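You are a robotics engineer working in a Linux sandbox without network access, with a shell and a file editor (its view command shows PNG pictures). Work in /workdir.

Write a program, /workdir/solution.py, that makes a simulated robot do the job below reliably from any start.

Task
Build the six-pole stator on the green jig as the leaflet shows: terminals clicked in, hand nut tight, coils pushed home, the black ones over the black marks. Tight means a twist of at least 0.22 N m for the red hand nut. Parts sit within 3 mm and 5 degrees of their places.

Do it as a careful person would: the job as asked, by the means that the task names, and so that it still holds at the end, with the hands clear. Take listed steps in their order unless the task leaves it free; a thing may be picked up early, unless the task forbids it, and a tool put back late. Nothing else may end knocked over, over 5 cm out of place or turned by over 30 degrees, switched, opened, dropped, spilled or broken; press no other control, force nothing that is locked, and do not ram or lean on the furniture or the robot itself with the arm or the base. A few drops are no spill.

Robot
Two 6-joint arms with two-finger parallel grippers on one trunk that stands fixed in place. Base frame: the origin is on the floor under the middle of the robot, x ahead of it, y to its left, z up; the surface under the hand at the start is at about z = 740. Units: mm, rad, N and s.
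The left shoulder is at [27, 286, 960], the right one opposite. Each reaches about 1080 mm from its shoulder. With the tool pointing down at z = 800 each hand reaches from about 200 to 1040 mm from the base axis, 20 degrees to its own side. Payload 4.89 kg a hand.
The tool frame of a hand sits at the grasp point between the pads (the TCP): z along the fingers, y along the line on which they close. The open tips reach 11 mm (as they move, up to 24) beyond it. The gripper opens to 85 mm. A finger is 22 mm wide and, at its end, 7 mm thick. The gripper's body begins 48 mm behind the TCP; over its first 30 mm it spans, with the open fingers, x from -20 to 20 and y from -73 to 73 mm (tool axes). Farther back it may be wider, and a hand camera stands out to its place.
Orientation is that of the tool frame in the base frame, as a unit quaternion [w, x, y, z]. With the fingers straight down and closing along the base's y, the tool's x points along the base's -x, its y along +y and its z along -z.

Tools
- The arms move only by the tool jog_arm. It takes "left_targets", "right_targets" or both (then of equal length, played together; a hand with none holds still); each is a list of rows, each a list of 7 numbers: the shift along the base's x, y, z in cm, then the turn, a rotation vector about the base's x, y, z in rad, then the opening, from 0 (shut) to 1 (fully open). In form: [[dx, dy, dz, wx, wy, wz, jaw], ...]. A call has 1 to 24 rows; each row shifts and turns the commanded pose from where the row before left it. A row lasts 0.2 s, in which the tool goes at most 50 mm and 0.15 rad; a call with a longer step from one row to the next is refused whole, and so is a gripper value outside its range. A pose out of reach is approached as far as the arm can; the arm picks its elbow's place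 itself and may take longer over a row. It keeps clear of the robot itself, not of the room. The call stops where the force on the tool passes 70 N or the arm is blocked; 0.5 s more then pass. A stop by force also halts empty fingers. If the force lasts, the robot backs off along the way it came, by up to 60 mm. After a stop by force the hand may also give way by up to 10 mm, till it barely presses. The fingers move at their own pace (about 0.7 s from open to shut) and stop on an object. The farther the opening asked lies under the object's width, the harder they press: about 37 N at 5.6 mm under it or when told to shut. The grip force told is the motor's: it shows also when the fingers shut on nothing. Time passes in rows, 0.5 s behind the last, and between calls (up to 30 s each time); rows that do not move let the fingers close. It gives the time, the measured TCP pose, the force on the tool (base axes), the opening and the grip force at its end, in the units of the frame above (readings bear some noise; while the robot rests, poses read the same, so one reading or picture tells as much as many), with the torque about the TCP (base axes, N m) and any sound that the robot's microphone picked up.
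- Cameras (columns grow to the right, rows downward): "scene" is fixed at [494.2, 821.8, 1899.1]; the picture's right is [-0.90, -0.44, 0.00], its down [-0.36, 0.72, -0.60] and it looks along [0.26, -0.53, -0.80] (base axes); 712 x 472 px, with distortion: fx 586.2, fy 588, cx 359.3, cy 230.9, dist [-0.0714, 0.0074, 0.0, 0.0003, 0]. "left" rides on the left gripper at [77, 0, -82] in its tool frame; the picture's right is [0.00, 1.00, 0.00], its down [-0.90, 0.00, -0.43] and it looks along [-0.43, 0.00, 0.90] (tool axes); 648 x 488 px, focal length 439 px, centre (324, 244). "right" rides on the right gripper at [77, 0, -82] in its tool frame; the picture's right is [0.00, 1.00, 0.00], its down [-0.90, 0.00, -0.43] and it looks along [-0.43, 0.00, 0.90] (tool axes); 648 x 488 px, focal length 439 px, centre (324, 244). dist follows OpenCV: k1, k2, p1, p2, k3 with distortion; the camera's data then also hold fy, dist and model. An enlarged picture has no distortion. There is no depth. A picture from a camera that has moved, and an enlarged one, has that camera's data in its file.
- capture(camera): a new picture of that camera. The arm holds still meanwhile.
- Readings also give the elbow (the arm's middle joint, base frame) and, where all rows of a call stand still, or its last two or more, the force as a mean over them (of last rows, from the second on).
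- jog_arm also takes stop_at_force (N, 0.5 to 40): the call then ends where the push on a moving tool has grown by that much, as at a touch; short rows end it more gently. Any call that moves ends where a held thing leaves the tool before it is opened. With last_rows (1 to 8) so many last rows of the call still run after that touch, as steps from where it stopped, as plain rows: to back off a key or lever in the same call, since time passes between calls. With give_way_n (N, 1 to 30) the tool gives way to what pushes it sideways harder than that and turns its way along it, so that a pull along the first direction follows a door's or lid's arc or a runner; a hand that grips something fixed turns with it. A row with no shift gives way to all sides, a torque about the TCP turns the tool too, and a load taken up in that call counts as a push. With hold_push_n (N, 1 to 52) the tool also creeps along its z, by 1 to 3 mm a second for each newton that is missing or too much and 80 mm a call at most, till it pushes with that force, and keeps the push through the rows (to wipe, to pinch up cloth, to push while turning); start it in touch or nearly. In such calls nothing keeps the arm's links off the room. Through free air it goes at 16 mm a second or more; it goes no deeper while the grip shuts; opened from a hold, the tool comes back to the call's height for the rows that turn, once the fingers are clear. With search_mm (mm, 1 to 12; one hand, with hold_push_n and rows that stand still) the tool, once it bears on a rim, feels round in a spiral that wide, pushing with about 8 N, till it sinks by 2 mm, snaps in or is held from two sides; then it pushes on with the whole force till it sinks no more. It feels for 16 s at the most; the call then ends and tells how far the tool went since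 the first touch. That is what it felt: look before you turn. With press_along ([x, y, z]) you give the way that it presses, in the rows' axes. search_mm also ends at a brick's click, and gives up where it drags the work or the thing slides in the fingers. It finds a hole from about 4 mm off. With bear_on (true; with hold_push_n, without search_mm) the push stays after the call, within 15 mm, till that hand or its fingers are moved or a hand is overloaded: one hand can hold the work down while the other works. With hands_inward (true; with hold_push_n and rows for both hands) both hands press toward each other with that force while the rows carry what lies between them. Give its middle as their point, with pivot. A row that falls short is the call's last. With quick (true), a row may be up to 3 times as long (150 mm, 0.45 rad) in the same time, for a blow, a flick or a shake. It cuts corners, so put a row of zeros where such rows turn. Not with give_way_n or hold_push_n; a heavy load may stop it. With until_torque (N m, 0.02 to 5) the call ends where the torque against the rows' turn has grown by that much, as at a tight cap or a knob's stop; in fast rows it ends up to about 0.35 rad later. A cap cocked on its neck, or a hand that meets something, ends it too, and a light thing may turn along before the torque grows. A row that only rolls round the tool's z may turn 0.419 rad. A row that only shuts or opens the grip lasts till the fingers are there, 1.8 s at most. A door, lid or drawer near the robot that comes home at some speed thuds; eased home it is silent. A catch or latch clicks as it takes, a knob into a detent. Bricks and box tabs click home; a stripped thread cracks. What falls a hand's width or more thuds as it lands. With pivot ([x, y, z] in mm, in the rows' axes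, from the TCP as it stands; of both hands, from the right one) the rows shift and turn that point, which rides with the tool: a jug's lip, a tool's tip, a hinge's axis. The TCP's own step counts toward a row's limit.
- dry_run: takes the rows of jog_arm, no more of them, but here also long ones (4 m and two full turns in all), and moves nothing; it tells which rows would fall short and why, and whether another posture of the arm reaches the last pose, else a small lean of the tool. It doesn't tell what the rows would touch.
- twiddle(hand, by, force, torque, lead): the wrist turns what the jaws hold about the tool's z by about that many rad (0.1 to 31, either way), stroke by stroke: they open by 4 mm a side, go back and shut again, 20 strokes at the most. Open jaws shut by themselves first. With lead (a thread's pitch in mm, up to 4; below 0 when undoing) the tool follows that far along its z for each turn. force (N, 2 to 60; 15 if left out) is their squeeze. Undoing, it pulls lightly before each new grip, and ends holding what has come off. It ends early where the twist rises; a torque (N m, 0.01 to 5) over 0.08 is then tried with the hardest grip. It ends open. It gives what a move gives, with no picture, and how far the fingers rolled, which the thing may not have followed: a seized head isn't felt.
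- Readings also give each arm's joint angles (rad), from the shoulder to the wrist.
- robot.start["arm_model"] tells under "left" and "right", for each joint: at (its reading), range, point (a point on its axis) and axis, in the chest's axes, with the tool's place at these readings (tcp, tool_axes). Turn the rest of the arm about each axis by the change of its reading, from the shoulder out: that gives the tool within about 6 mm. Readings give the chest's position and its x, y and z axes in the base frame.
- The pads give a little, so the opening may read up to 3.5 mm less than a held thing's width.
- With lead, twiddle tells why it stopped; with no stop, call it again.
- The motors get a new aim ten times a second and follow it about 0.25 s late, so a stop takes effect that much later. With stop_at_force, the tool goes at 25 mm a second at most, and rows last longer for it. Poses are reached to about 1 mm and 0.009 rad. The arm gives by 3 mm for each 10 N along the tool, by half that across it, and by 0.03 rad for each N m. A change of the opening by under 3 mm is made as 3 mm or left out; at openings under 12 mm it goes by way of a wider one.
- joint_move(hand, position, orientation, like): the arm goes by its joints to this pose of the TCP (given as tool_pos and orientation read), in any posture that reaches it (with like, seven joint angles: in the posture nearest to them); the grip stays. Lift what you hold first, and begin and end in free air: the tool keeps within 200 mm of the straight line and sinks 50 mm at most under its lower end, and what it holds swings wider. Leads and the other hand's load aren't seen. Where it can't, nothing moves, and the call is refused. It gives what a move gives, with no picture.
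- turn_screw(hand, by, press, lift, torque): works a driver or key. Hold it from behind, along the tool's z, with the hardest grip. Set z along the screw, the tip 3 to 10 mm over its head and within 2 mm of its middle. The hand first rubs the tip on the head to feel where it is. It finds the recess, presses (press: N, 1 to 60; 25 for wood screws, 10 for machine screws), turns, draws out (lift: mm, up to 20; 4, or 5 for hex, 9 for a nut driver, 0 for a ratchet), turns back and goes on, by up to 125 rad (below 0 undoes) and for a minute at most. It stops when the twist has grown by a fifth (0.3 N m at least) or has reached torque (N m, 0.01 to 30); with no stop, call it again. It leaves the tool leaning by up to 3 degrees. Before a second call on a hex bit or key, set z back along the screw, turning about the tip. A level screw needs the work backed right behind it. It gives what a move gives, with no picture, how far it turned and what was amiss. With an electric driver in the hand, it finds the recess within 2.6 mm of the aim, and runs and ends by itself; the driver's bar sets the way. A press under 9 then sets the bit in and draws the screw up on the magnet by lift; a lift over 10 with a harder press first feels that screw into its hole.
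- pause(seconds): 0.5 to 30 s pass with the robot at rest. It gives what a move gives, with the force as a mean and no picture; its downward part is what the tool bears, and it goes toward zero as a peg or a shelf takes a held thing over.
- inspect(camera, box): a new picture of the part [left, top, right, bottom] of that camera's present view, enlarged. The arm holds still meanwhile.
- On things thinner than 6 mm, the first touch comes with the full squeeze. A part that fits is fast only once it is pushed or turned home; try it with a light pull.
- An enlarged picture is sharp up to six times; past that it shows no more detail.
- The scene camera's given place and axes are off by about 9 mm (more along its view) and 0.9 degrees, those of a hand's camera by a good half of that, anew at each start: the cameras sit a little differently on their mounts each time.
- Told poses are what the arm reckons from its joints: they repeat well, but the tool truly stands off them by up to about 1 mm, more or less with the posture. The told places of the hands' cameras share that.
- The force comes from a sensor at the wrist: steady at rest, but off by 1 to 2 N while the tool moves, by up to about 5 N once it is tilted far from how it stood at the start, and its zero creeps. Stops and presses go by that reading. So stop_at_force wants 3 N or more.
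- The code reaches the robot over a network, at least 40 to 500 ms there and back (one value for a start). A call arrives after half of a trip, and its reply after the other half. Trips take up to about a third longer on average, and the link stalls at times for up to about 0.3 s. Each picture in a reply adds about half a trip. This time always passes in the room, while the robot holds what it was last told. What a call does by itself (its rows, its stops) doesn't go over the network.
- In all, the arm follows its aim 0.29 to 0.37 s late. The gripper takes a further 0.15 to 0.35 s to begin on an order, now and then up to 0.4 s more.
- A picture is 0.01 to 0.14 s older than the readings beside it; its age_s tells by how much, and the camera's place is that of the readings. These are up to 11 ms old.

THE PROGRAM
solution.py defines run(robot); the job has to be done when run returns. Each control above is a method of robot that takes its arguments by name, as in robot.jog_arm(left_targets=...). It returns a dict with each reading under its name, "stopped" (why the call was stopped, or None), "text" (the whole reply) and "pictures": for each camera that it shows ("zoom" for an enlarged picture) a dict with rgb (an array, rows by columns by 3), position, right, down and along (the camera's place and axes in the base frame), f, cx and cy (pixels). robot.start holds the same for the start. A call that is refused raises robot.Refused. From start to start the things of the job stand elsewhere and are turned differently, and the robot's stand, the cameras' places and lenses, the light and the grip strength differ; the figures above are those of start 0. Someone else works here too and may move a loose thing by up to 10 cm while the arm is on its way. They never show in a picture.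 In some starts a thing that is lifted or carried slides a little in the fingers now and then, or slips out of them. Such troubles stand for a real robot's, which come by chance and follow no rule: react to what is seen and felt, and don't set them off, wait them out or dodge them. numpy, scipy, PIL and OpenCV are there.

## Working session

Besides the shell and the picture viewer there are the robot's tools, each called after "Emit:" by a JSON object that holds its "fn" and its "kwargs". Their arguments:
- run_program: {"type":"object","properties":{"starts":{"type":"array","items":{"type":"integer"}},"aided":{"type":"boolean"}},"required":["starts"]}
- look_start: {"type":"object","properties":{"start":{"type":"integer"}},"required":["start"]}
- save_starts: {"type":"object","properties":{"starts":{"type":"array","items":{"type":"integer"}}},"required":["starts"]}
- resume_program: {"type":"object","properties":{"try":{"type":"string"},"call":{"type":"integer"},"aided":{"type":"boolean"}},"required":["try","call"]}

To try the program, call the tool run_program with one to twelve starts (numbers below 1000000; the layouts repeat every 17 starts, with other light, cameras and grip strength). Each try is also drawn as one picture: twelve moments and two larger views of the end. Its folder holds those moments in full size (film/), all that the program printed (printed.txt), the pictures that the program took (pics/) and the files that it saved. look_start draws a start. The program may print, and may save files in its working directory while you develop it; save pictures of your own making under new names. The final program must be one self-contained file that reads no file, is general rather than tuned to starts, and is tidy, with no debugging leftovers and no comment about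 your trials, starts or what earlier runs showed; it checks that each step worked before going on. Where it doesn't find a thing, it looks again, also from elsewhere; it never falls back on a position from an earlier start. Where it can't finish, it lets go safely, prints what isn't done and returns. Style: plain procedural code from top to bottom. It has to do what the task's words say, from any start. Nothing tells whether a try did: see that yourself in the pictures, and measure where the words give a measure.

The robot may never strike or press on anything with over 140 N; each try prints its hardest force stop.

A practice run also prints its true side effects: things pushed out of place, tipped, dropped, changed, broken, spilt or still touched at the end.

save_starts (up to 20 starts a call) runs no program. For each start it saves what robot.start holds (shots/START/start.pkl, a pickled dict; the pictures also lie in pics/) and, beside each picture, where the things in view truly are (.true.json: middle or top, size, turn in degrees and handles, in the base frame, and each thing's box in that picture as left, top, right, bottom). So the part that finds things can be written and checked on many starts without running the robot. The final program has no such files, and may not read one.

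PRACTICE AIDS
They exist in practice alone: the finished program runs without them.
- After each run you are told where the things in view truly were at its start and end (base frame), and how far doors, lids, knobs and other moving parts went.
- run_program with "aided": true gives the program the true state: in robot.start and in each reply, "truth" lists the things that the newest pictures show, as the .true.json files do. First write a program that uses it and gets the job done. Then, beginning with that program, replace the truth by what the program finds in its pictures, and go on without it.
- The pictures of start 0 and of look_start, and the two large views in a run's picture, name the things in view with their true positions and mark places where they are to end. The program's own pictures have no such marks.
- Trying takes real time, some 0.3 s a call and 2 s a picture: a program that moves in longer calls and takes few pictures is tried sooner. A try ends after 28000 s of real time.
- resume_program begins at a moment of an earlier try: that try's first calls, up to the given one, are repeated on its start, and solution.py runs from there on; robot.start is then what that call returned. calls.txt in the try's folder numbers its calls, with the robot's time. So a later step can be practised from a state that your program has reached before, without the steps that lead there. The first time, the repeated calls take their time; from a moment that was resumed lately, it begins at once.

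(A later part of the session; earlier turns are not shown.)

```bash
cd /workdir && wc -l src/*.py dev/*.py dev/*.sh && cat src/a_geom.py src/b_parts.py
```

```text
   218 src/a_geom.py
   151 src/b_parts.py
   171 src/c_fit.py
   188 src/d_arm.py
   107 src/e_survey.py
   369 src/f_find.py
   219 src/g_plan.py
   153 src/h_handle.py
   222 src/i_build.py
    55 dev/base.py
    21 dev/col.py
    20 dev/col2.py
   108 dev/dbg.py
    16 dev/drop.py
    30 dev/e1.py
    17 dev/e2.py
    20 dev/e3.py
    30 dev/lg.py
    11 dev/m_he.py
    29 dev/m_he2.py
    24 dev/m_jig.py
    23 dev/m_leaf.py
    59 dev/m_parts.py
    33 dev/m_rack.py
    46 dev/meas.py
    13 dev/mont.py
    16 dev/sum.py
    28 dev/t_find.py
    14 dev/t_nudge.py
    32 dev/t_plan.py
     2 dev/mk.sh
     9 dev/res.sh
     3 dev/tr.sh
  2457 total
import functools
import math

import cv2
import numpy as np
from scipy.optimize import least_squares
from scipy.spatial.transform import Rotation

# ----------------------------------------------------------------------------
# Poses are 4 x 4 matrices; lengths are in mm, angles in rad.
# ----------------------------------------------------------------------------

X, Y, Z = np.eye(3)
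DOWN = np.diag([-1.0, 1.0, -1.0])
DEG = math.pi / 180


def dot(a, b):
    return np.einsum("...i,...i->...", a, b)


def unit(v):
    v = np.asarray(v, float)
    return v / np.sqrt(dot(v, v) + 1e-24)[..., None]


def turn(vector):
    return cv2.Rodrigues(np.asarray(vector, float))[0]


def turn_of(R):
    return Rotation.from_matrix(R).as_rotvec()


def turn_between(a, b):
    """The smallest rotation that takes direction a to direction b."""
    axis = np.cross(a, b)
    if np.linalg.norm(axis) < 1e-6 and a @ b < 0:
        return turn(math.pi * unit(np.cross(a, X if abs(a[0]) < 0.7 else Y)))
    return turn(unit(axis) * math.atan2(np.linalg.norm(axis), a @ b))


def pose(p=(0, 0, 0), R=None):
    T = np.eye(4)
    T[:3, 3] = p
    if R is not None:
        T[:3, :3] = R
    return T


def spin(angle):
    return pose(R=turn(angle * Z))


def inverse(T):
    return np.linalg.inv(T)


def place(T, points):
    return np.asarray(points, float) @ T[:3, :3].T + T[:3, 3]


def shifted(T, by):
    return pose(T[:3, 3] + by, T[:3, :3])


def gap(A, B):
    """Distance and angle between two poses."""
    return np.linalg.norm(A[:3, 3] - B[:3, 3]), np.linalg.norm(turn_of(A[:3, :3].T @ B[:3, :3]))


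def wrap(angle, period=2 * math.pi):
    return (angle + period / 2) % period - period / 2


def heading(angle):
    return np.array([math.cos(angle), math.sin(angle), 0.0])


# ----------------------------------------------------------------------------
# Shapes. A shape holds points on its edges, for matching with pictures, and
# slabs (outlines with a thickness), for hidden lines and clearances.
# ----------------------------------------------------------------------------

GRID = 0.25
PROBES = np.linspace(0.01, 0.99, 12)[:, None]


def circle(radius, at=(0, 0)):
    a = np.linspace(0, 2 * math.pi, 48 if radius > 6 else 32, endpoint=False)
    return np.c_[at[0] + radius * np.cos(a), at[1] + radius * np.sin(a)]


def rectangle(x0, x1, y0, y1):
    return np.array([[x0, y0], [x1, y0], [x1, y1], [x0, y1]], float)


def turned(outline, angle):
    return np.asarray(outline, float) @ turn(angle * Z)[:2, :2].T


def edge_points(a, b, side1, side2, spacing=1.0):
    """Rows of point, tangent and the two faces' normals along the edges from a to b."""
    rows = []
    for p, q, n1, n2 in zip(a, b, side1, side2):
        count = max(1, round(np.linalg.norm(q - p) / spacing))
        along = (np.arange(count)[:, None] + 0.5) / count
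        rows.append(np.c_[p + along * (q - p), np.tile(np.r_[unit(q - p), n1, n2], (count, 1))])
    return np.vstack(rows)


def skin(rings, ends=(-1, 1), spacing=1.0):
    """Edges of the surface through (outline, z) rings; ends are the end faces' normals, 0 for none."""
    rings = [np.c_[outline, np.full(len(outline), z)] for outline, z in rings]
    faces = [unit(np.cross(np.roll(a + b, -1, 0) - a - b, b - a)) for a, b in zip(rings, rings[1:])]
    sides = [np.tile(ends[0] * Z, (len(rings[0]), 1))] + faces + [np.tile(ends[1] * Z, (len(rings[0]), 1))]
    rows = [edge_points(ring, np.roll(ring, -1, 0), sides[k], sides[k + 1], spacing)
            for k, ring in enumerate(rings) if sides[k].any() and sides[k + 1].any()]
    rows += [edge_points(a, b, np.roll(face, 1, 0), face, spacing)
             for a, b, face in zip(rings, rings[1:], faces) if abs(a[0, 2] - b[0, 2]) > 0.7]
    return np.vstack(rows)


def slab(outline, z0, z1, holes=()):
    """A solid as a map of the distance from its outline, between two heights."""
    corner = outline.min(0) - 12
    mask = np.zeros(np.ceil((outline.max(0) + 12 - corner) / GRID).astype(int)[::-1], np.uint8)
    for value, line in [(1, outline)] + [(0, hole) for hole in holes]:
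        cv2.fillPoly(mask, [np.round((line - corner) / GRID * 16).astype(np.int32)], value, shift=4)
    distance = (cv2.distanceTransform(1 - mask, cv2.DIST_L2, 5) - cv2.distanceTransform(mask, cv2.DIST_L2, 5)) * GRID
    low, high = np.r_[outline.min(0), z0], np.r_[outline.max(0), z1]
    return dict(map=distance, corner=corner, low=low, high=high, back=np.eye(4),
                middle=(low + high) / 2, radius=np.linalg.norm(high - low) / 2)


def moved_slabs(slabs, T):
    back = inverse(T)
    return [dict(piece, back=piece["back"] @ back, middle=place(T, piece["middle"])) for piece in slabs]


def prism(outline, z0, z1, holes=(), spacing=1.0):
    edges = [skin([(outline, z0), (outline, z1)], spacing=spacing)]
    edges += [skin([(hole[::-1], z0), (hole[::-1], z1)], spacing=min(spacing, 1.0)) for hole in holes]
    return dict(edges=np.vstack(edges), slabs=[slab(outline, z0, z1, holes)])


def lathe(profile, spacing=1.0):
    """A turned part from its (radius, z) profile, bottom to top."""
    unit_circle = circle(max(r for r, _ in profile)) / max(r for r, _ in profile)
    slabs = [slab(circle(min(r0, r1)), z0, z1) for (r0, z0), (r1, z1) in zip(profile, profile[1:]) if z1 > z0]
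    return dict(edges=skin([(r * unit_circle, z) for r, z in profile], spacing=spacing), slabs=slabs)


def marking(outline, z, spacing=1.0):
    ring = np.c_[outline, np.full(len(outline), z)]
    up = np.tile(Z, (len(ring), 1))
    return dict(edges=edge_points(ring, np.roll(ring, -1, 0), up, up, spacing), slabs=[])


def moved(shape, T):
    edges = (shape["edges"].reshape(-1, 4, 3) @ T[:3, :3].T).reshape(-1, 12)
    edges[:, :3] += T[:3, 3]
    return dict(edges=edges, slabs=moved_slabs(shape["slabs"], T))


def joined(*shapes):
    return dict(edges=np.vstack([s["edges"] for s in shapes]), slabs=[b for s in shapes for b in s["slabs"]])


def outline_distance(piece, x, y):
    """Distance of points, in the slab's frame, from its outline; below zero inside."""
    rows, columns = piece["map"].shape
    u, v = (x - piece["corner"][0]) / GRID + 0.5, (y - piece["corner"][1]) / GRID + 0.5
    inner_u, inner_v = np.minimum(np.maximum(u, 0), columns - 1), np.minimum(np.maximum(v, 0), rows - 1)
    return piece["map"][inner_v.astype(int), inner_u.astype(int)] + GRID * np.hypot(u - inner_u, v - inner_v)


def clearance(slabs, points, enough=20.0):
    """The least distance of the points from the slabs, up to enough; below zero if one lies inside."""
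    least = enough
    points = np.ascontiguousarray(points.T)
    low, high = points.min(1), points.max(1)
    for piece in slabs:
        if math.dist(piece["middle"], np.minimum(np.maximum(piece["middle"], low), high)) > piece["radius"] + least:
            continue
        local = piece["back"][:3, :3] @ points + piece["back"][:3, 3:]
        beyond = np.maximum(piece["low"][:, None] - local, local - piece["high"][:, None])
        near = beyond.max(0) < least
        if near.any():
            across, along = outline_distance(piece, local[0, near], local[1, near]), beyond[2, near]
            outside = np.hypot(np.maximum(across, 0), np.maximum(along, 0))
            least = min(least, (outside + np.minimum(np.maximum(across, along), 0)).min())
    return least


def hidden(slabs, points, eye, margin=0.0):
    """Which points have a slab between them and the eye."""
    covered = np.zeros(len(points), bool)
    if not len(points) or not slabs:
        return covered
    points = np.ascontiguousarray(points.T)
    middle = points.mean(1)
    spread, sight = np.linalg.norm(points - middle[:, None], axis=0).max(), eye - middle
    aside = np.array([piece["middle"] for piece in slabs]) - middle
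    aside -= np.clip(aside @ sight / (sight @ sight), 0, 1)[:, None] * sight
    for piece, distance in zip(slabs, np.linalg.norm(aside, axis=1)):
        if distance > piece["radius"] + spread + margin:
            continue
        start = piece["back"][:3, :3] @ points + piece["back"][:3, 3:]
        ray = place(piece["back"], eye)[:, None] - start + 1e-9
        a, b = (piece["low"][:, None] - margin - start) / ray, (piece["high"][:, None] + margin - start) / ray
        enter, leave = np.maximum(np.minimum(a, b).max(0), 0), np.minimum(np.maximum(a, b).min(0), 1)
        cut = np.flatnonzero((leave > enter) & ~covered)
        if len(cut):
            steps = enter[cut] + (leave - enter)[cut] * PROBES
            x, y = start[:2, None, cut] + steps * ray[:2, None, cut]
            covered[cut] = (outline_distance(piece, x, y) < margin - 0.3).any(0)
    return covered


# ----------------------------------------------------------------------------
# The parts, the jig and the gripper. In the jig's frame the origin lies on the
# seat of the first pack, the black marks along x and the key along -y.
# ----------------------------------------------------------------------------

PACK_HEIGHT, PLATE_HEIGHT, COLLAR_HEIGHT, NUT_HEIGHT = 4.6, 6.0, 20.0, 21.0
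STACK_TOP = 3 * PACK_HEIGHT
PLATE_TOP = STACK_TOP + PLATE_HEIGHT
COLLAR_TOP = PLATE_TOP + COLLAR_HEIGHT
JIG_HEIGHT, JIG_BASE, MANDREL_TOP, STUD_TOP = 40.0, -28.0, 19.7, 53.6
PEDESTAL_HEIGHT = 14.0
RIVET_HOLES = [21.2 * heading(a * DEG) for a in (90, 210, 330)]
TERMINAL_HOLES = [21.3 * heading(a * DEG) for a in (30, 150, 270)]


def keyed_bore():
    a = np.linspace(-80 * DEG, 260 * DEG, 46)
    return np.vstack([13.9 * np.c_[np.cos(a), np.sin(a)], [[-2.45, -16.7], [2.45, -16.7]]])


def rounded(half_width, half_height, radius):
    return np.array([[sx * (half_width - radius) + radius * math.cos(a), sy * (half_height - radius) + radius * math.sin(a)]
                     for k, (sx, sy) in enumerate([(1, 1), (-1, 1), (-1, -1), (1, -1)])
                     for a in (np.linspace(0, 90, 5) + 90 * k) * DEG])


def sixfold(sector):
    return np.vstack([turned(sector, k * 60 * DEG) for k in range(6)])


def pack_shape():
    pole = [[28, -6], [50.5, -6], [53, -4.5], [53, 4.5], [50.5, 6], [28, 6], [28, 16.17]]
    return prism(sixfold(pole), 0, PACK_HEIGHT, [keyed_bore()] + [circle(3.0, at) for at in RIVET_HOLES])


def plate_shape():
    holes = [keyed_bore()] + [circle(5.2, at) for at in RIVET_HOLES] + [circle(2.0, at) for at in TERMINAL_HOLES]
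    return prism(circle(27.5), 0, PLATE_HEIGHT, holes, 0.7)


def nut_shape(radius=18.5, flute_at=21.4, flute=6.4):
    lobe = 30 * DEG - math.acos((radius ** 2 + flute_at ** 2 - flute ** 2) / (2 * radius * flute_at))
    half = math.acos((flute ** 2 + flute_at ** 2 - radius ** 2) / (2 * flute * flute_at))
    sector = [radius * heading(a) for a in np.linspace(-lobe, lobe, 5)]
    sector += [flute_at * heading(30 * DEG) - flute * heading(30 * DEG + a) for a in np.linspace(half, -half, 9)[1:-1]]
    return joined(prism(sixfold(np.array(sector)[:, :2]), 7, NUT_HEIGHT, [circle(4.35)], 0.7),
                  prism(circle(10.0), 0, 7, [circle(3.6)], 0.7))


def coil_shape():
    """The window runs along x; the flanges' long sides stand along z."""
    flange, winding, window = rounded(13.45, 14.5, 2.0), rounded(12.4, 13.6, 4.7), [rectangle(-7.35, 7.35, -8.45, 8.45)]
    core = dict(edges=skin([(winding, -8.4), (winding, 8.4)], (1, -1), 0.7), slabs=[slab(winding, -8.4, 8.4)])
    return moved(joined(prism(flange, -10, -8.4, window, 0.7), prism(flange, 8.4, 10, window, 0.7), core),
                 pose(R=np.array([Y, Z, X]).T))


def jig_shape():
    marks = [marking(side * outline, JIG_BASE + 0.3) for side in (1, -1)
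             for outline in (rectangle(43.77, 71.58, -12.12, 12.12), rectangle(46.7, 68.66, -8.4, 8.4))]
    holes = [marking(circle(3.2, at), 0) for at in RIVET_HOLES]
    base = dict(edges=np.zeros((0, 12)), slabs=[slab(rectangle(-75, 75, -75, 75), -JIG_HEIGHT, JIG_BASE)])
    return joined(base, *marks, *holes, lathe([(26.87, JIG_BASE + 0.3), (26.87, 0)]),
                  lathe([(13.6, 0), (13.6, 16.95), (11.2, MANDREL_TOP)]), prism(rectangle(-2, 2, -16.2, -13), 0, 15.4),
                  lathe([(3.95, MANDREL_TOP), (3.95, 51.6), (3.0, STUD_TOP)]))


def leaflet_shape():
    """The origin lies on the table under the middle of the leaflet's foot; it leans toward x."""
    prints = [rectangle(86.5, 155.5, 10, 78.5), np.array([[-15.5, 11], [8.5, 65], [-59.5, 84], [-87.5, 29.5]])]
    sheet = joined(*[marking(outline, 0, 3.0) for outline in prints + [rectangle(-210, 210, 0, 297)]])
    sheet["slabs"] = [slab(rectangle(-210, 210, 0, 297), -150, -0.5)]
    return moved(sheet, pose((0, 0, 5), turn(-90 * DEG * Z) @ turn(60 * DEG * X)))


def rack_shape():
    screws = [dict(edges=np.zeros((0, 12)), slabs=[slab(circle(5, (x, y)), 5, 7.5)]) for x in (-20, 20) for y in (-41, 41)]
    return joined(prism(rectangle(-28, 28, -49, 49), 0, 5), prism(rectangle(-11, 11, -49, 49), 5, 12.5), *screws,
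                  *[marking(circle(2.6, (0, y)), 12.5) for y in (-36, 0, 36)])


JIG, LEAFLET, RACK = jig_shape(), leaflet_shape(), rack_shape()
PEDESTAL = lathe([(22, 0), (22, PEDESTAL_HEIGHT), (12, PEDESTAL_HEIGHT), (12, 19), (5, 19), (5, 22)])
KEYWAY = marking(keyed_bore()[[-3, -2, -1, 0]], 0, 0.3)
SHAPES = {
    "pack": pack_shape(),
    "rivet": lathe([(1.35, 0), (2.5, 3), (2.5, 20), (4.7, 20), (4.7, 23.4), (4.1, 24)], 0.4),
    "plate": plate_shape(),
    "terminal": lathe([(0.8, 0), (1.76, 1.8), (1.76, 5), (4.4, 5), (4.4, 14), (3, 14), (3, 17), (4.4, 17), (4.4, 19)], 0.4),
    "collar": prism(circle(16.0), 0, COLLAR_HEIGHT, [circle(4.75)], 0.7),
    "nut": nut_shape(),
    "black coil": coil_shape(),
    "copper coil": coil_shape(),
}

# How each part can lie: its direction that points up, and the turn after which it looks the same.
COIL_RESTS = [(Z, 180), (Y, 180), (X, 180)]
RESTS = {
    "pack": [(Z, 60)],
    "rivet": [(Z, 0), (unit([1, 0, 0.15]), 360), (-Z, 0)],
    "plate": [(Z, 120)],
    "terminal": [(X, 360), (-Z, 0)],
    "collar": [(Z, 0), (X, 180)],
    "nut": [(Z, 60), (-Z, 60), (Y, 360)],
    "black coil": COIL_RESTS,
    "copper coil": COIL_RESTS,
}
POINTS = {kind: shape["edges"][:, :3].copy() for kind, shape in SHAPES.items()}
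MIDDLES = {kind: (points.min(0) + points.max(0)) / 2 for kind, points in POINTS.items()}
SIZES = {kind: np.linalg.norm(points - MIDDLES[kind], axis=1).max() for kind, points in POINTS.items()}


def resting(kind, up, yaw=0.0, at=(0, 0, 0)):
    """The pose of a part that lies with this side up, its middle over a point of a level surface."""
    T = spin(yaw) @ pose(R=turn_between(up, Z))
    return shifted(T, at - np.r_[place(T, MIDDLES[kind])[:2], (POINTS[kind] @ T[2, :3]).min()])


def block(x0, x1, y0, y1, z0, z1, spacing):
    """A box as a slab and as points on its faces."""
    axes = [np.linspace(a, b, math.ceil((b - a) / spacing) + 1) for a, b in ((x0, x1), (y0, y1), (z0, z1))]
    points = np.stack(np.meshgrid(*axes), -1).reshape(-1, 3)
    on_face = np.any(np.isclose(points, (x0, y0, z0)) | np.isclose(points, (x1, y1, z1)), axis=1)
    return slab(rectangle(x0, x1, y0, y1), z0, z1), points[on_face]


FINGER = [block(-11, 11, 0, 7, -37.5, 0, 2.8), block(-7.5, 7.5, 7, 14, -42, -5, 3.5),
          block(-14, 14, 0, 27, -58, -38, 5), block(-20, 20, 0, 45, -90, -58, 7)]
HAND = [block(-20, 20, -60, 60, -78, -48, 7), block(-45, 45, -45, 45, -240, -78, 12),
        block(45, 98, -18, 18, -115, -68, 7)]


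def tip_reach(opening):
    """How far the fingertips lie beyond the TCP at this opening."""
    return math.sqrt(57.15 ** 2 - (opening / 2 - 5.9) ** 2) - 32.9


def finger_frames(opening):
    return [spin(a) @ pose((0, opening / 2, tip_reach(opening))) for a in (0, math.pi)]


def finger_slabs(T, opening):
    return [piece for frame in finger_frames(opening) for piece in moved_slabs([piece for piece, _ in FINGER], T @ frame)]


@functools.lru_cache(maxsize=256)
def gripper_points(opening):
    return np.vstack([place(frame, points) for frame in finger_frames(opening) for _, points in FINGER]
                     + [points for _, points in HAND])
```

```bash
cd /workdir && cat src/c_fit.py src/d_arm.py
```

```text
# ----------------------------------------------------------------------------
# Matching shapes with pictures. A view is a picture with its camera's pose.
# ----------------------------------------------------------------------------

def project(view, points):
    """Pixel positions and depths of points."""
    local = place(inverse(view["T"]), points)
    depth = np.maximum(local[..., 2], 1.0)
    return view["f"] * local[..., :2] / depth[..., None] + view["centre"], depth


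def point_at(view, pixel, height):
    """Where the ray through a pixel meets a level plane."""
    ray = view["T"][:3, :3] @ np.r_[(np.asarray(pixel) - view["centre"]) / view["f"], 1.0]
    return view["T"][:3, 3] + ray * (height - view["T"][2, 3]) / min(ray[2], -1e-3)


def in_frame(view, pixels, border=3):
    u, v = pixels[..., 0], pixels[..., 1]
    return (np.minimum(u, view["rgb"].shape[1] - 1 - u) > border) & (np.minimum(v, view["rgb"].shape[0] - 1 - v) > border)


def visible_edges(view, shape, T, cover=(), most=600):
    """Points and tangents, in the shape's frame, of the edges that the view shows."""
    eye = place(inverse(T), view["T"][:3, 3])
    points, tangents, side1, side2 = shape["edges"].reshape(-1, 4, 3).transpose(1, 0, 2)
    rays = unit(eye - points)
    face1, face2, bend = dot(rays, side1), dot(rays, side2), dot(side1, side2)
    keep = (face1 * face2 < 0) | (((bend < 0.85) | (bend > 0.99999)) & (face1 > 0) & (face2 > 0))
    keep = np.flatnonzero(keep & (np.abs(dot(rays, tangents)) < 0.95))
    keep = keep[in_frame(view, project(view, place(T, points[keep]))[0])]
    keep = keep[np.linspace(0, len(keep) - 1, min(len(keep), most)).astype(int)]
    keep = keep[~hidden(shape["slabs"], points[keep] + 0.25 * unit(side1[keep] + side2[keep]) + 0.3 * rays[keep], eye)]
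    keep = keep[~hidden(view["fingers"] + list(cover), place(T, points[keep]), view["T"][:3, 3], 0.7)]
    return points[keep], tangents[keep]


def edge_normals(view, T, points, tangents):
    pixels, depth = project(view, place(T, points))
    along = unit(project(view, place(T, points + 0.1 * tangents))[0] - pixels)
    return pixels, np.c_[-along[:, 1], along[:, 0]], depth


def smooth_image(view):
    if "smooth" not in view:
        view["smooth"] = cv2.GaussianBlur(view["rgb"].astype(np.float32), (0, 0), 0.7)
    return view["smooth"]


def edge_offsets(view, pixels, normals, reach):
    """How far along each normal the likeliest edge lies, in pixels, and how sure it is (0 to 1)."""
    steps = np.arange(-math.ceil(reach) - 2, math.ceil(reach) + 2.1, 0.5)
    profile = 0
    for aside in (-1.5, 0.0, 1.5):
        spots = (pixels + aside * normals[:, ::-1] * [1, -1])[:, None] + steps[:, None] * normals[:, None]
        profile = profile + cv2.remap(smooth_image(view), spots.astype(np.float32), None, cv2.INTER_CUBIC,
                                      borderMode=cv2.BORDER_REPLICATE) / 3
    change = profile[:, 3:] - profile[:, :-3]
    slope = np.sqrt(dot(change, change)) / 1.5
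    middle = slope[:, 1:-1]
    at = (steps[3:] + steps[:-3])[1:-1] / 2
    peak = (middle >= slope[:, :-2]) & (middle > slope[:, 2:])
    merit = peak * np.sqrt(middle) * np.exp(-(at / reach) ** 2)
    best, row = merit.argmax(1), np.arange(len(pixels))
    before, here, after = slope[row, best], slope[row, best + 1], slope[row, best + 2]
    fraction = np.clip(0.5 * (before - after) / np.minimum(before - 2 * here + after, -1e-6), -0.5, 0.5)
    return at[best] + 0.5 * fraction, peak[row, best] * np.clip((here - 2.0) / 6.0, 0, 1)


def fit(views, shape, start, spread, reach=(2.0, 1.2, 0.7, 0.4, 0.3), cover=(), axes=None, most=600):
    """Pulls the shape's edges onto those in the views.

    spread tells how far the pose may leave start: three shifts and three turns, along axes.
    Returns the pose and the share of the visible edges that were found.
    """
    T, axes = start.copy(), np.eye(3) if axes is None else axes
    stiffness = np.diag(1 / np.asarray(spread, float) ** 2)
    share = 0.0
    for width in reach:
        marks = []
        for view in views:
            points, tangents = visible_edges(view, shape, T, cover, most)
            if len(points) < 8:
                continue
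            pixels, normals, depth = edge_normals(view, T, points, tangents)
            pixel_reach = max(1.6, width * view["f"] / np.median(depth))
            offsets, sure = edge_offsets(view, pixels, normals, pixel_reach)
            marks.append((view, points, normals, pixels + offsets[:, None] * normals, sure, pixel_reach))
        if not marks:
            return start, 0.0
        for _ in range(3):
            away = np.r_[(T[:3, 3] - start[:3, 3]) @ axes, turn_of(T[:3, :3] @ start[:3, :3].T) @ axes]
            left, right, found = stiffness.copy(), -stiffness @ away, []
            for view, points, normals, targets, sure, pixel_reach in marks:
                world = place(T, points)
                pixels, depth = project(view, world)
                miss = dot(targets - pixels, normals)
                slant = dot(view["centre"] - pixels, normals)
                pull = (np.c_[view["f"] * normals, slant] / depth[:, None]) @ view["T"][:3, :3].T
                rows = np.c_[pull @ axes, np.cross(world - T[:3, 3], pull) @ axes]
                scale = max(0.5, 0.35 * pixel_reach)
                weight = 0.15 * sure / (1 + (miss / scale) ** 2) ** 2 / scale ** 2
                left += rows.T @ (rows * weight[:, None])
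                right += rows.T @ (weight * miss)
                found.append((sure > 0.15) & (np.abs(miss) < np.maximum(0.9, 0.2 * view["f"] / depth)))
            step = np.linalg.solve(left, right)
            T = pose(T[:3, 3] + axes @ step[:3], turn(axes @ step[3:]) @ T[:3, :3])
        share = np.concatenate(found).mean()
    return T, share


def edge_maps(view, scale):
    """For eight directions, how clearly an edge runs through each pixel of the shrunk picture."""
    if ("maps", scale) not in view:
        small = cv2.resize(view["rgb"].astype(np.float32), None, fx=scale, fy=scale, interpolation=cv2.INTER_AREA)
        small = cv2.GaussianBlur(small, (0, 0), 0.6)
        dx, dy = cv2.Sobel(small, -1, 1, 0) / 8, cv2.Sobel(small, -1, 0, 1) / 8
        xx, xy, yy = dot(dx, dx), dot(dx, dy), dot(dy, dy)
        strength = np.sqrt(xx + yy)
        strength = np.maximum(strength - 2.0, 0) / (strength + 6.0)
        cosine, sine = (xx - yy) / (xx + yy + 1e-6), 2 * xy / (xx + yy + 1e-6)
        agree = [0.5 + 0.5 * math.cos(a) * cosine + 0.5 * math.sin(a) * sine for a in np.arange(8) * math.pi / 4]
        view["maps", scale] = [cv2.GaussianBlur(strength * np.square(share * share), (0, 0), 0.6) for share in agree]
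    return view["maps", scale]


def seek_scale(view, point, grain):
    """How much the picture may be shrunk for a pixel to span this grain at the point."""
    return min(1.0, round(project(view, point)[1] / view["f"] / grain, 2))


def seek(view, shape, guesses, span, grain=0.6, cover=(), plane=Z, peaks=1, scale=None):
    """Slides each guessed pose over the picture by up to span; returns (score, pose), best first."""
    scale = scale or seek_scale(view, guesses[0][:3, 3], grain)
    room = math.ceil(span * view["f"] / project(view, guesses[0][:3, 3])[1] * scale)
    padded = [cv2.copyMakeBorder(m, *[room + 1] * 4, cv2.BORDER_CONSTANT, value=0) for m in edge_maps(view, scale)]
    results = []
    for T in guesses:
        points, tangents = visible_edges(view, shape, T, cover, 240)
        if len(points) < 12:
            continue
        pixels, normals, _ = edge_normals(view, T, points, tangents)
        cells = np.round((pixels + 0.5) * scale + 0.5).astype(int)
        kinds = np.round(np.arctan2(normals[:, 1], normals[:, 0]) * 8 / math.pi).astype(int) % 8
        total = np.zeros((2 * room + 1, 2 * room + 1), np.float32)
        for (u, v), k in zip(cells, kinds):
            total += padded[k][v:v + 2 * room + 1, u:u + 2 * room + 1]
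        for _ in range(peaks):
            v, u = np.unravel_index(total.argmax(), total.shape)
            pixel = project(view, T[:3, 3])[0] + np.array([u - room, v - room]) / scale
            ray = view["T"][:3, :3] @ np.r_[(pixel - view["centre"]) / view["f"], 1.0]
            at = view["T"][:3, 3] + ray * ((T[:3, 3] - view["T"][:3, 3]) @ plane) / (ray @ plane)
            results.append((total[v, u] / (len(cells) + 10), pose(at, T[:3, :3])))
            cv2.circle(total, (int(u), int(v)), 12, 0, -1)
    return sorted(results, key=lambda result: -result[0])


def sweep(view, shape, guesses, grain, peaks):
    """Like seek, but over the whole view, which it redraws as seen from far above the shape's top."""
    top = place(guesses[0], shape["edges"][:, :3])[:, 2].max()
    middle = point_at(view, view["centre"], top)
    span = min(450.0, 0.9 * np.linalg.norm(middle - view["T"][:3, 3]))
    steps = np.arange(-span, span, grain)
    points = middle + np.dstack([*np.meshgrid(steps, -steps), np.zeros((len(steps), len(steps)))])
    pixels, depth = project(view, points)
    blurred = cv2.GaussianBlur(view["rgb"], (0, 0), 0.4 * grain * view["f"] / np.median(depth))
    above = dict(rgb=cv2.remap(blurred, pixels.astype(np.float32), None, cv2.INTER_LINEAR, borderMode=cv2.BORDER_REPLICATE),
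                 f=1e4 / grain, centre=np.full(2, span / grain), T=pose(middle + 1e4 * Z, turn(math.pi * X)), fingers=[])
    return seek(above, shape, [shifted(T, np.r_[middle[:2], 0]) for T in guesses], span, grain, peaks=peaks)


# ----------------------------------------------------------------------------
# Moving the arms and taking pictures.
# ----------------------------------------------------------------------------

HANDS = ("left", "right")
FULL_OPENING = 85.0
CAMERA_MOUNT = pose((77, 0, -82), np.array([Y, unit([-0.9023, 0, -0.431]), unit([-0.431, 0, 0.9023])]).T)
ROLL_LIMIT = 2.9
TRAVEL_HEIGHT = 125.0

cell = {}   # the robot, its last reply, the table's height, the jig's pose, what lies about and what has gone wrong
arms = {}   # for each hand: its build, its commanded pose and opening, its hold and its camera's corrections


def set_up(robot):
    cell.update(robot=robot, reply=robot.start, table=740.0, jig=None, fixtures=[], parts=[], built=[],
                snaps=0, lead=None, failed=[])
    for hand in HANDS:
        model = robot.start["arm_model"][hand]
        points, axes = np.array(model["point"]), np.array(model["axis"])
        arms[hand] = dict(
            base=points[0] + robot.start["chest position"],
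            span=sum(np.linalg.norm(np.cross(b - a, axes[1])) for a, b in (points[[1, 3]], points[[3, 4]])),
            offset=(points[6] - points[0]) @ axes[1], wrist=abs((points[6] - points[5]) @ axes[5]),
            length=abs((np.array(model["tcp"]) - points[5]) @ axes[6]),
            opening=FULL_OPENING, hold=None, parked=False, mount=np.eye(4), shift=np.zeros(3), bias=np.zeros(3))
        arms[hand]["aim"] = tool_pose(hand)


def other(hand):
    return HANDS[1 - HANDS.index(hand)]


def tool_pose(hand):
    w, x, y, z = cell["reply"][hand + "_orientation"]
    return pose(cell["reply"][hand + "_tool_pos"] + arms[hand]["bias"], Rotation.from_quat([x, y, z, w]).as_matrix())


def opening_of(hand):
    return cell["reply"][hand + "_opening"]


def force_on(hand):
    return np.array(cell["reply"][hand + "_contact_force"])


def posture(hand, T):
    """How far the arm is stretched (1 is straight) and how far its wrist is rolled at one pose or many."""
    arm = arms[hand]
    wrist = T[..., :3, 3] - arm["length"] * T[..., :3, 2] - arm["base"]
    swing = np.arctan2(wrist[..., 1], wrist[..., 0]) - np.arcsin(
        arm["offset"] / np.maximum(np.hypot(wrist[..., 0], wrist[..., 1]), abs(arm["offset"])))
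    side = np.stack([-np.sin(swing), np.cos(swing), 0 * swing], -1)
    ahead = unit(np.cross(T[..., :3, 2], side))
    stretch = np.linalg.norm(wrist - arm["wrist"] * ahead - arm["offset"] * side, axis=-1) / arm["span"]
    return stretch, np.arctan2(dot(ahead, T[..., :3, 1]), -dot(ahead, T[..., :3, 0]))


def reachable(hand, T, most=0.985):
    stretch, roll = posture(hand, T)
    return (stretch > 0.3) & (stretch < most) & (np.abs(roll) < ROLL_LIMIT)


def poses_between(hand, A, B, step):
    """Poses along the straight line, with the wrist rolling the way that its joint allows."""
    rolls = [posture(hand, T)[1] for T in (A, B)]
    first, last = [T[:3, :3] @ turn(-roll * Z) for T, roll in zip((A, B), rolls)]
    swing = turn_of(last @ first.T)
    count = max(1, math.ceil(gap(A, B)[0] / step), math.ceil((np.linalg.norm(swing) + abs(rolls[1] - rolls[0])) / 0.145))
    return [pose(A[:3, 3] + s * (B - A)[:3, 3], turn(s * swing) @ first @ turn((rolls[0] + s * (rolls[1] - rolls[0])) * Z))
            for s in np.arange(1, count + 1) / count]


def take_in(reply):
    """Keeps a reply, counts the snaps heard, and notes the place where a hand finds itself empty."""
    cell["reply"] = reply
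    cell["snaps"] += "snap" in reply["text"] or "click" in reply["text"]
    for hand in HANDS:
        if arms[hand]["hold"] and opening_of(hand) < 0.8:
            arms[hand]["hold"], cell["lead"] = None, place(tool_pose(hand), (0, 0, 20))


def jog(hand, waypoints=(), opening=None, step=40.0, rest=1, **options):
    """Moves through the waypoints and rests for some rows. Returns why it was stopped, if it was."""
    arm = arms[hand]
    if opening is not None:
        arm["opening"] = min(FULL_OPENING, max(0.0, opening))
    path = [arm["aim"]]
    for T in waypoints:
        if not np.allclose(path[-1], T):
            path += poses_between(hand, path[-1], T, step)
    path += [path[-1]] * rest
    for first in range(0, len(path) - 1, 24):
        piece = path[first:first + 25]
        rows = [[*((B - A)[:3, 3] / 10).tolist(), *turn_of(B[:3, :3] @ A[:3, :3].T).tolist(), arm["opening"] / FULL_OPENING]
                for A, B in zip(piece, piece[1:])]
        take_in(cell["robot"].jog_arm(**{hand + "_targets": rows}, **options))
        distance, angle = gap(piece[-1], tool_pose(hand))
        lost = distance > 1.3 + 0.3 * np.linalg.norm(force_on(hand)) or angle > 0.02
        arm["aim"] = tool_pose(hand) if cell["reply"]["stopped"] or lost else piece[-1]
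        if cell["reply"]["stopped"]:
            return cell["reply"]["stopped"]
    return None


def move_by(hand, by, step=10.0, **options):
    return jog(hand, [shifted(arms[hand]["aim"], by)], step=step, **options)


def set_opening(hand, opening):
    return jog(hand, opening=opening, rest=1)


def sync(hand):
    """In free air, takes the measured pose as the one that further moves start from."""
    arms[hand]["aim"] = tool_pose(hand)


def lifted(T, height):
    """The pose, raised if need be until the fingertips are this far over the table."""
    return shifted(T, max(0.0, cell["table"] + height - place(T, (0, 0, 24))[2]) * Z)


def room_at(T, opening=FULL_OPENING):
    return clearance(cell["fixtures"], place(T, gripper_points(opening)))


def travel(hand, T, opening=None, height=TRAVEL_HEIGHT):
    """Goes up, across and down to a pose in free air, round any fixture in the way. Returns whether it got there."""
    if not arms[other(hand)]["parked"] and not arms[other(hand)]["hold"] and not park(other(hand)):
        return False
    arms[hand]["parked"] = False
    start, end = lifted(arms[hand]["aim"], height), lifted(T, height)
    way = [start, end]
    if min(room_at(P) for P in poses_between(hand, start, end, 40.0)[::2]) < min(12, room_at(start) - 1, room_at(end) - 1):
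        way = [start, shifted(start, -90 * X), shifted(end, -90 * X), end]
    jog(hand, way + [T], opening, rest=2)
    sync(hand)
    return gap(T, tool_pose(hand))[0] < 6


def park(hand):
    """Takes the hand out of the other's way. Returns whether it got there."""
    T = pose((430, math.copysign(480, arms[hand]["base"][1]), cell["table"] + 270), DOWN)
    start = lifted(arms[hand]["aim"], TRAVEL_HEIGHT + 30)
    jog(hand, [start, shifted(start, -60 * unit((start[:3, 3] - arms[hand]["base"]) * [1, 1, 0])), T])
    sync(hand)
    arms[hand]["parked"] = gap(T, tool_pose(hand))[0] < 50
    return arms[hand]["parked"]


def camera_pose(hand, T):
    return T @ CAMERA_MOUNT @ arms[hand]["mount"]


def look(hand, point=None, radius=None):
    """A view from the hand's camera: whole, or enlarged to show this much about a point."""
    if point is None:
        picture = cell["robot"].capture(camera=hand)["pictures"][hand]
    else:
        whole = cell["robot"].start["pictures"][hand]
        size = np.array(whole["rgb"].shape[1::-1])
        now = dict(T=camera_pose(hand, tool_pose(hand)), f=whole["f"], centre=np.array([whole["cx"], whole["cy"]]))
        pixel, depth = project(now, point)
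        half = size * np.clip(radius * whole["f"] / depth / size[1], 1 / 12, 0.49)
        middle = np.clip(pixel, half, size - half)
        picture = cell["robot"].inspect(camera=hand, box=np.r_[middle - half, middle + half].tolist())["pictures"]["zoom"]
    axes = Rotation.from_matrix(np.array([picture["right"], picture["down"], picture["along"]]).T).as_matrix()
    tool = pose(picture["position"] + arms[hand]["shift"], axes) @ inverse(CAMERA_MOUNT)
    change = tool[:3, 3] - tool_pose(hand)[:3, 3]
    arms[hand]["bias"] = arms[hand]["bias"] + change
    arms[hand]["aim"] = shifted(arms[hand]["aim"], change)
    return dict(rgb=picture["rgb"], f=picture["f"], centre=np.array([picture["cx"], picture["cy"]]) - 0.5, hand=hand,
                tool=tool, T=camera_pose(hand, tool), fingers=finger_slabs(tool, opening_of(hand)))


def viewing_pose(hand, point, distance, roll=0.0, lean=0.0, swing=0.0):
    """A reachable pose that shows the point just above the picture's middle, leaning no more than it must."""
    toward = point - arms[hand]["base"]
    yaw = math.atan2(toward[1], toward[0]) + swing
    for tilt in np.arange(lean, 1.2, 0.1):
        R = turn(yaw * Z) @ turn(-tilt * Y) @ DOWN @ turn(roll * Z)
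        T = pose(point - R @ place(CAMERA_MOUNT, distance * unit([0, -0.12, 1])), R)
        if reachable(hand, T, 0.97) and room_at(T) > 12:
            return T
    return None
```

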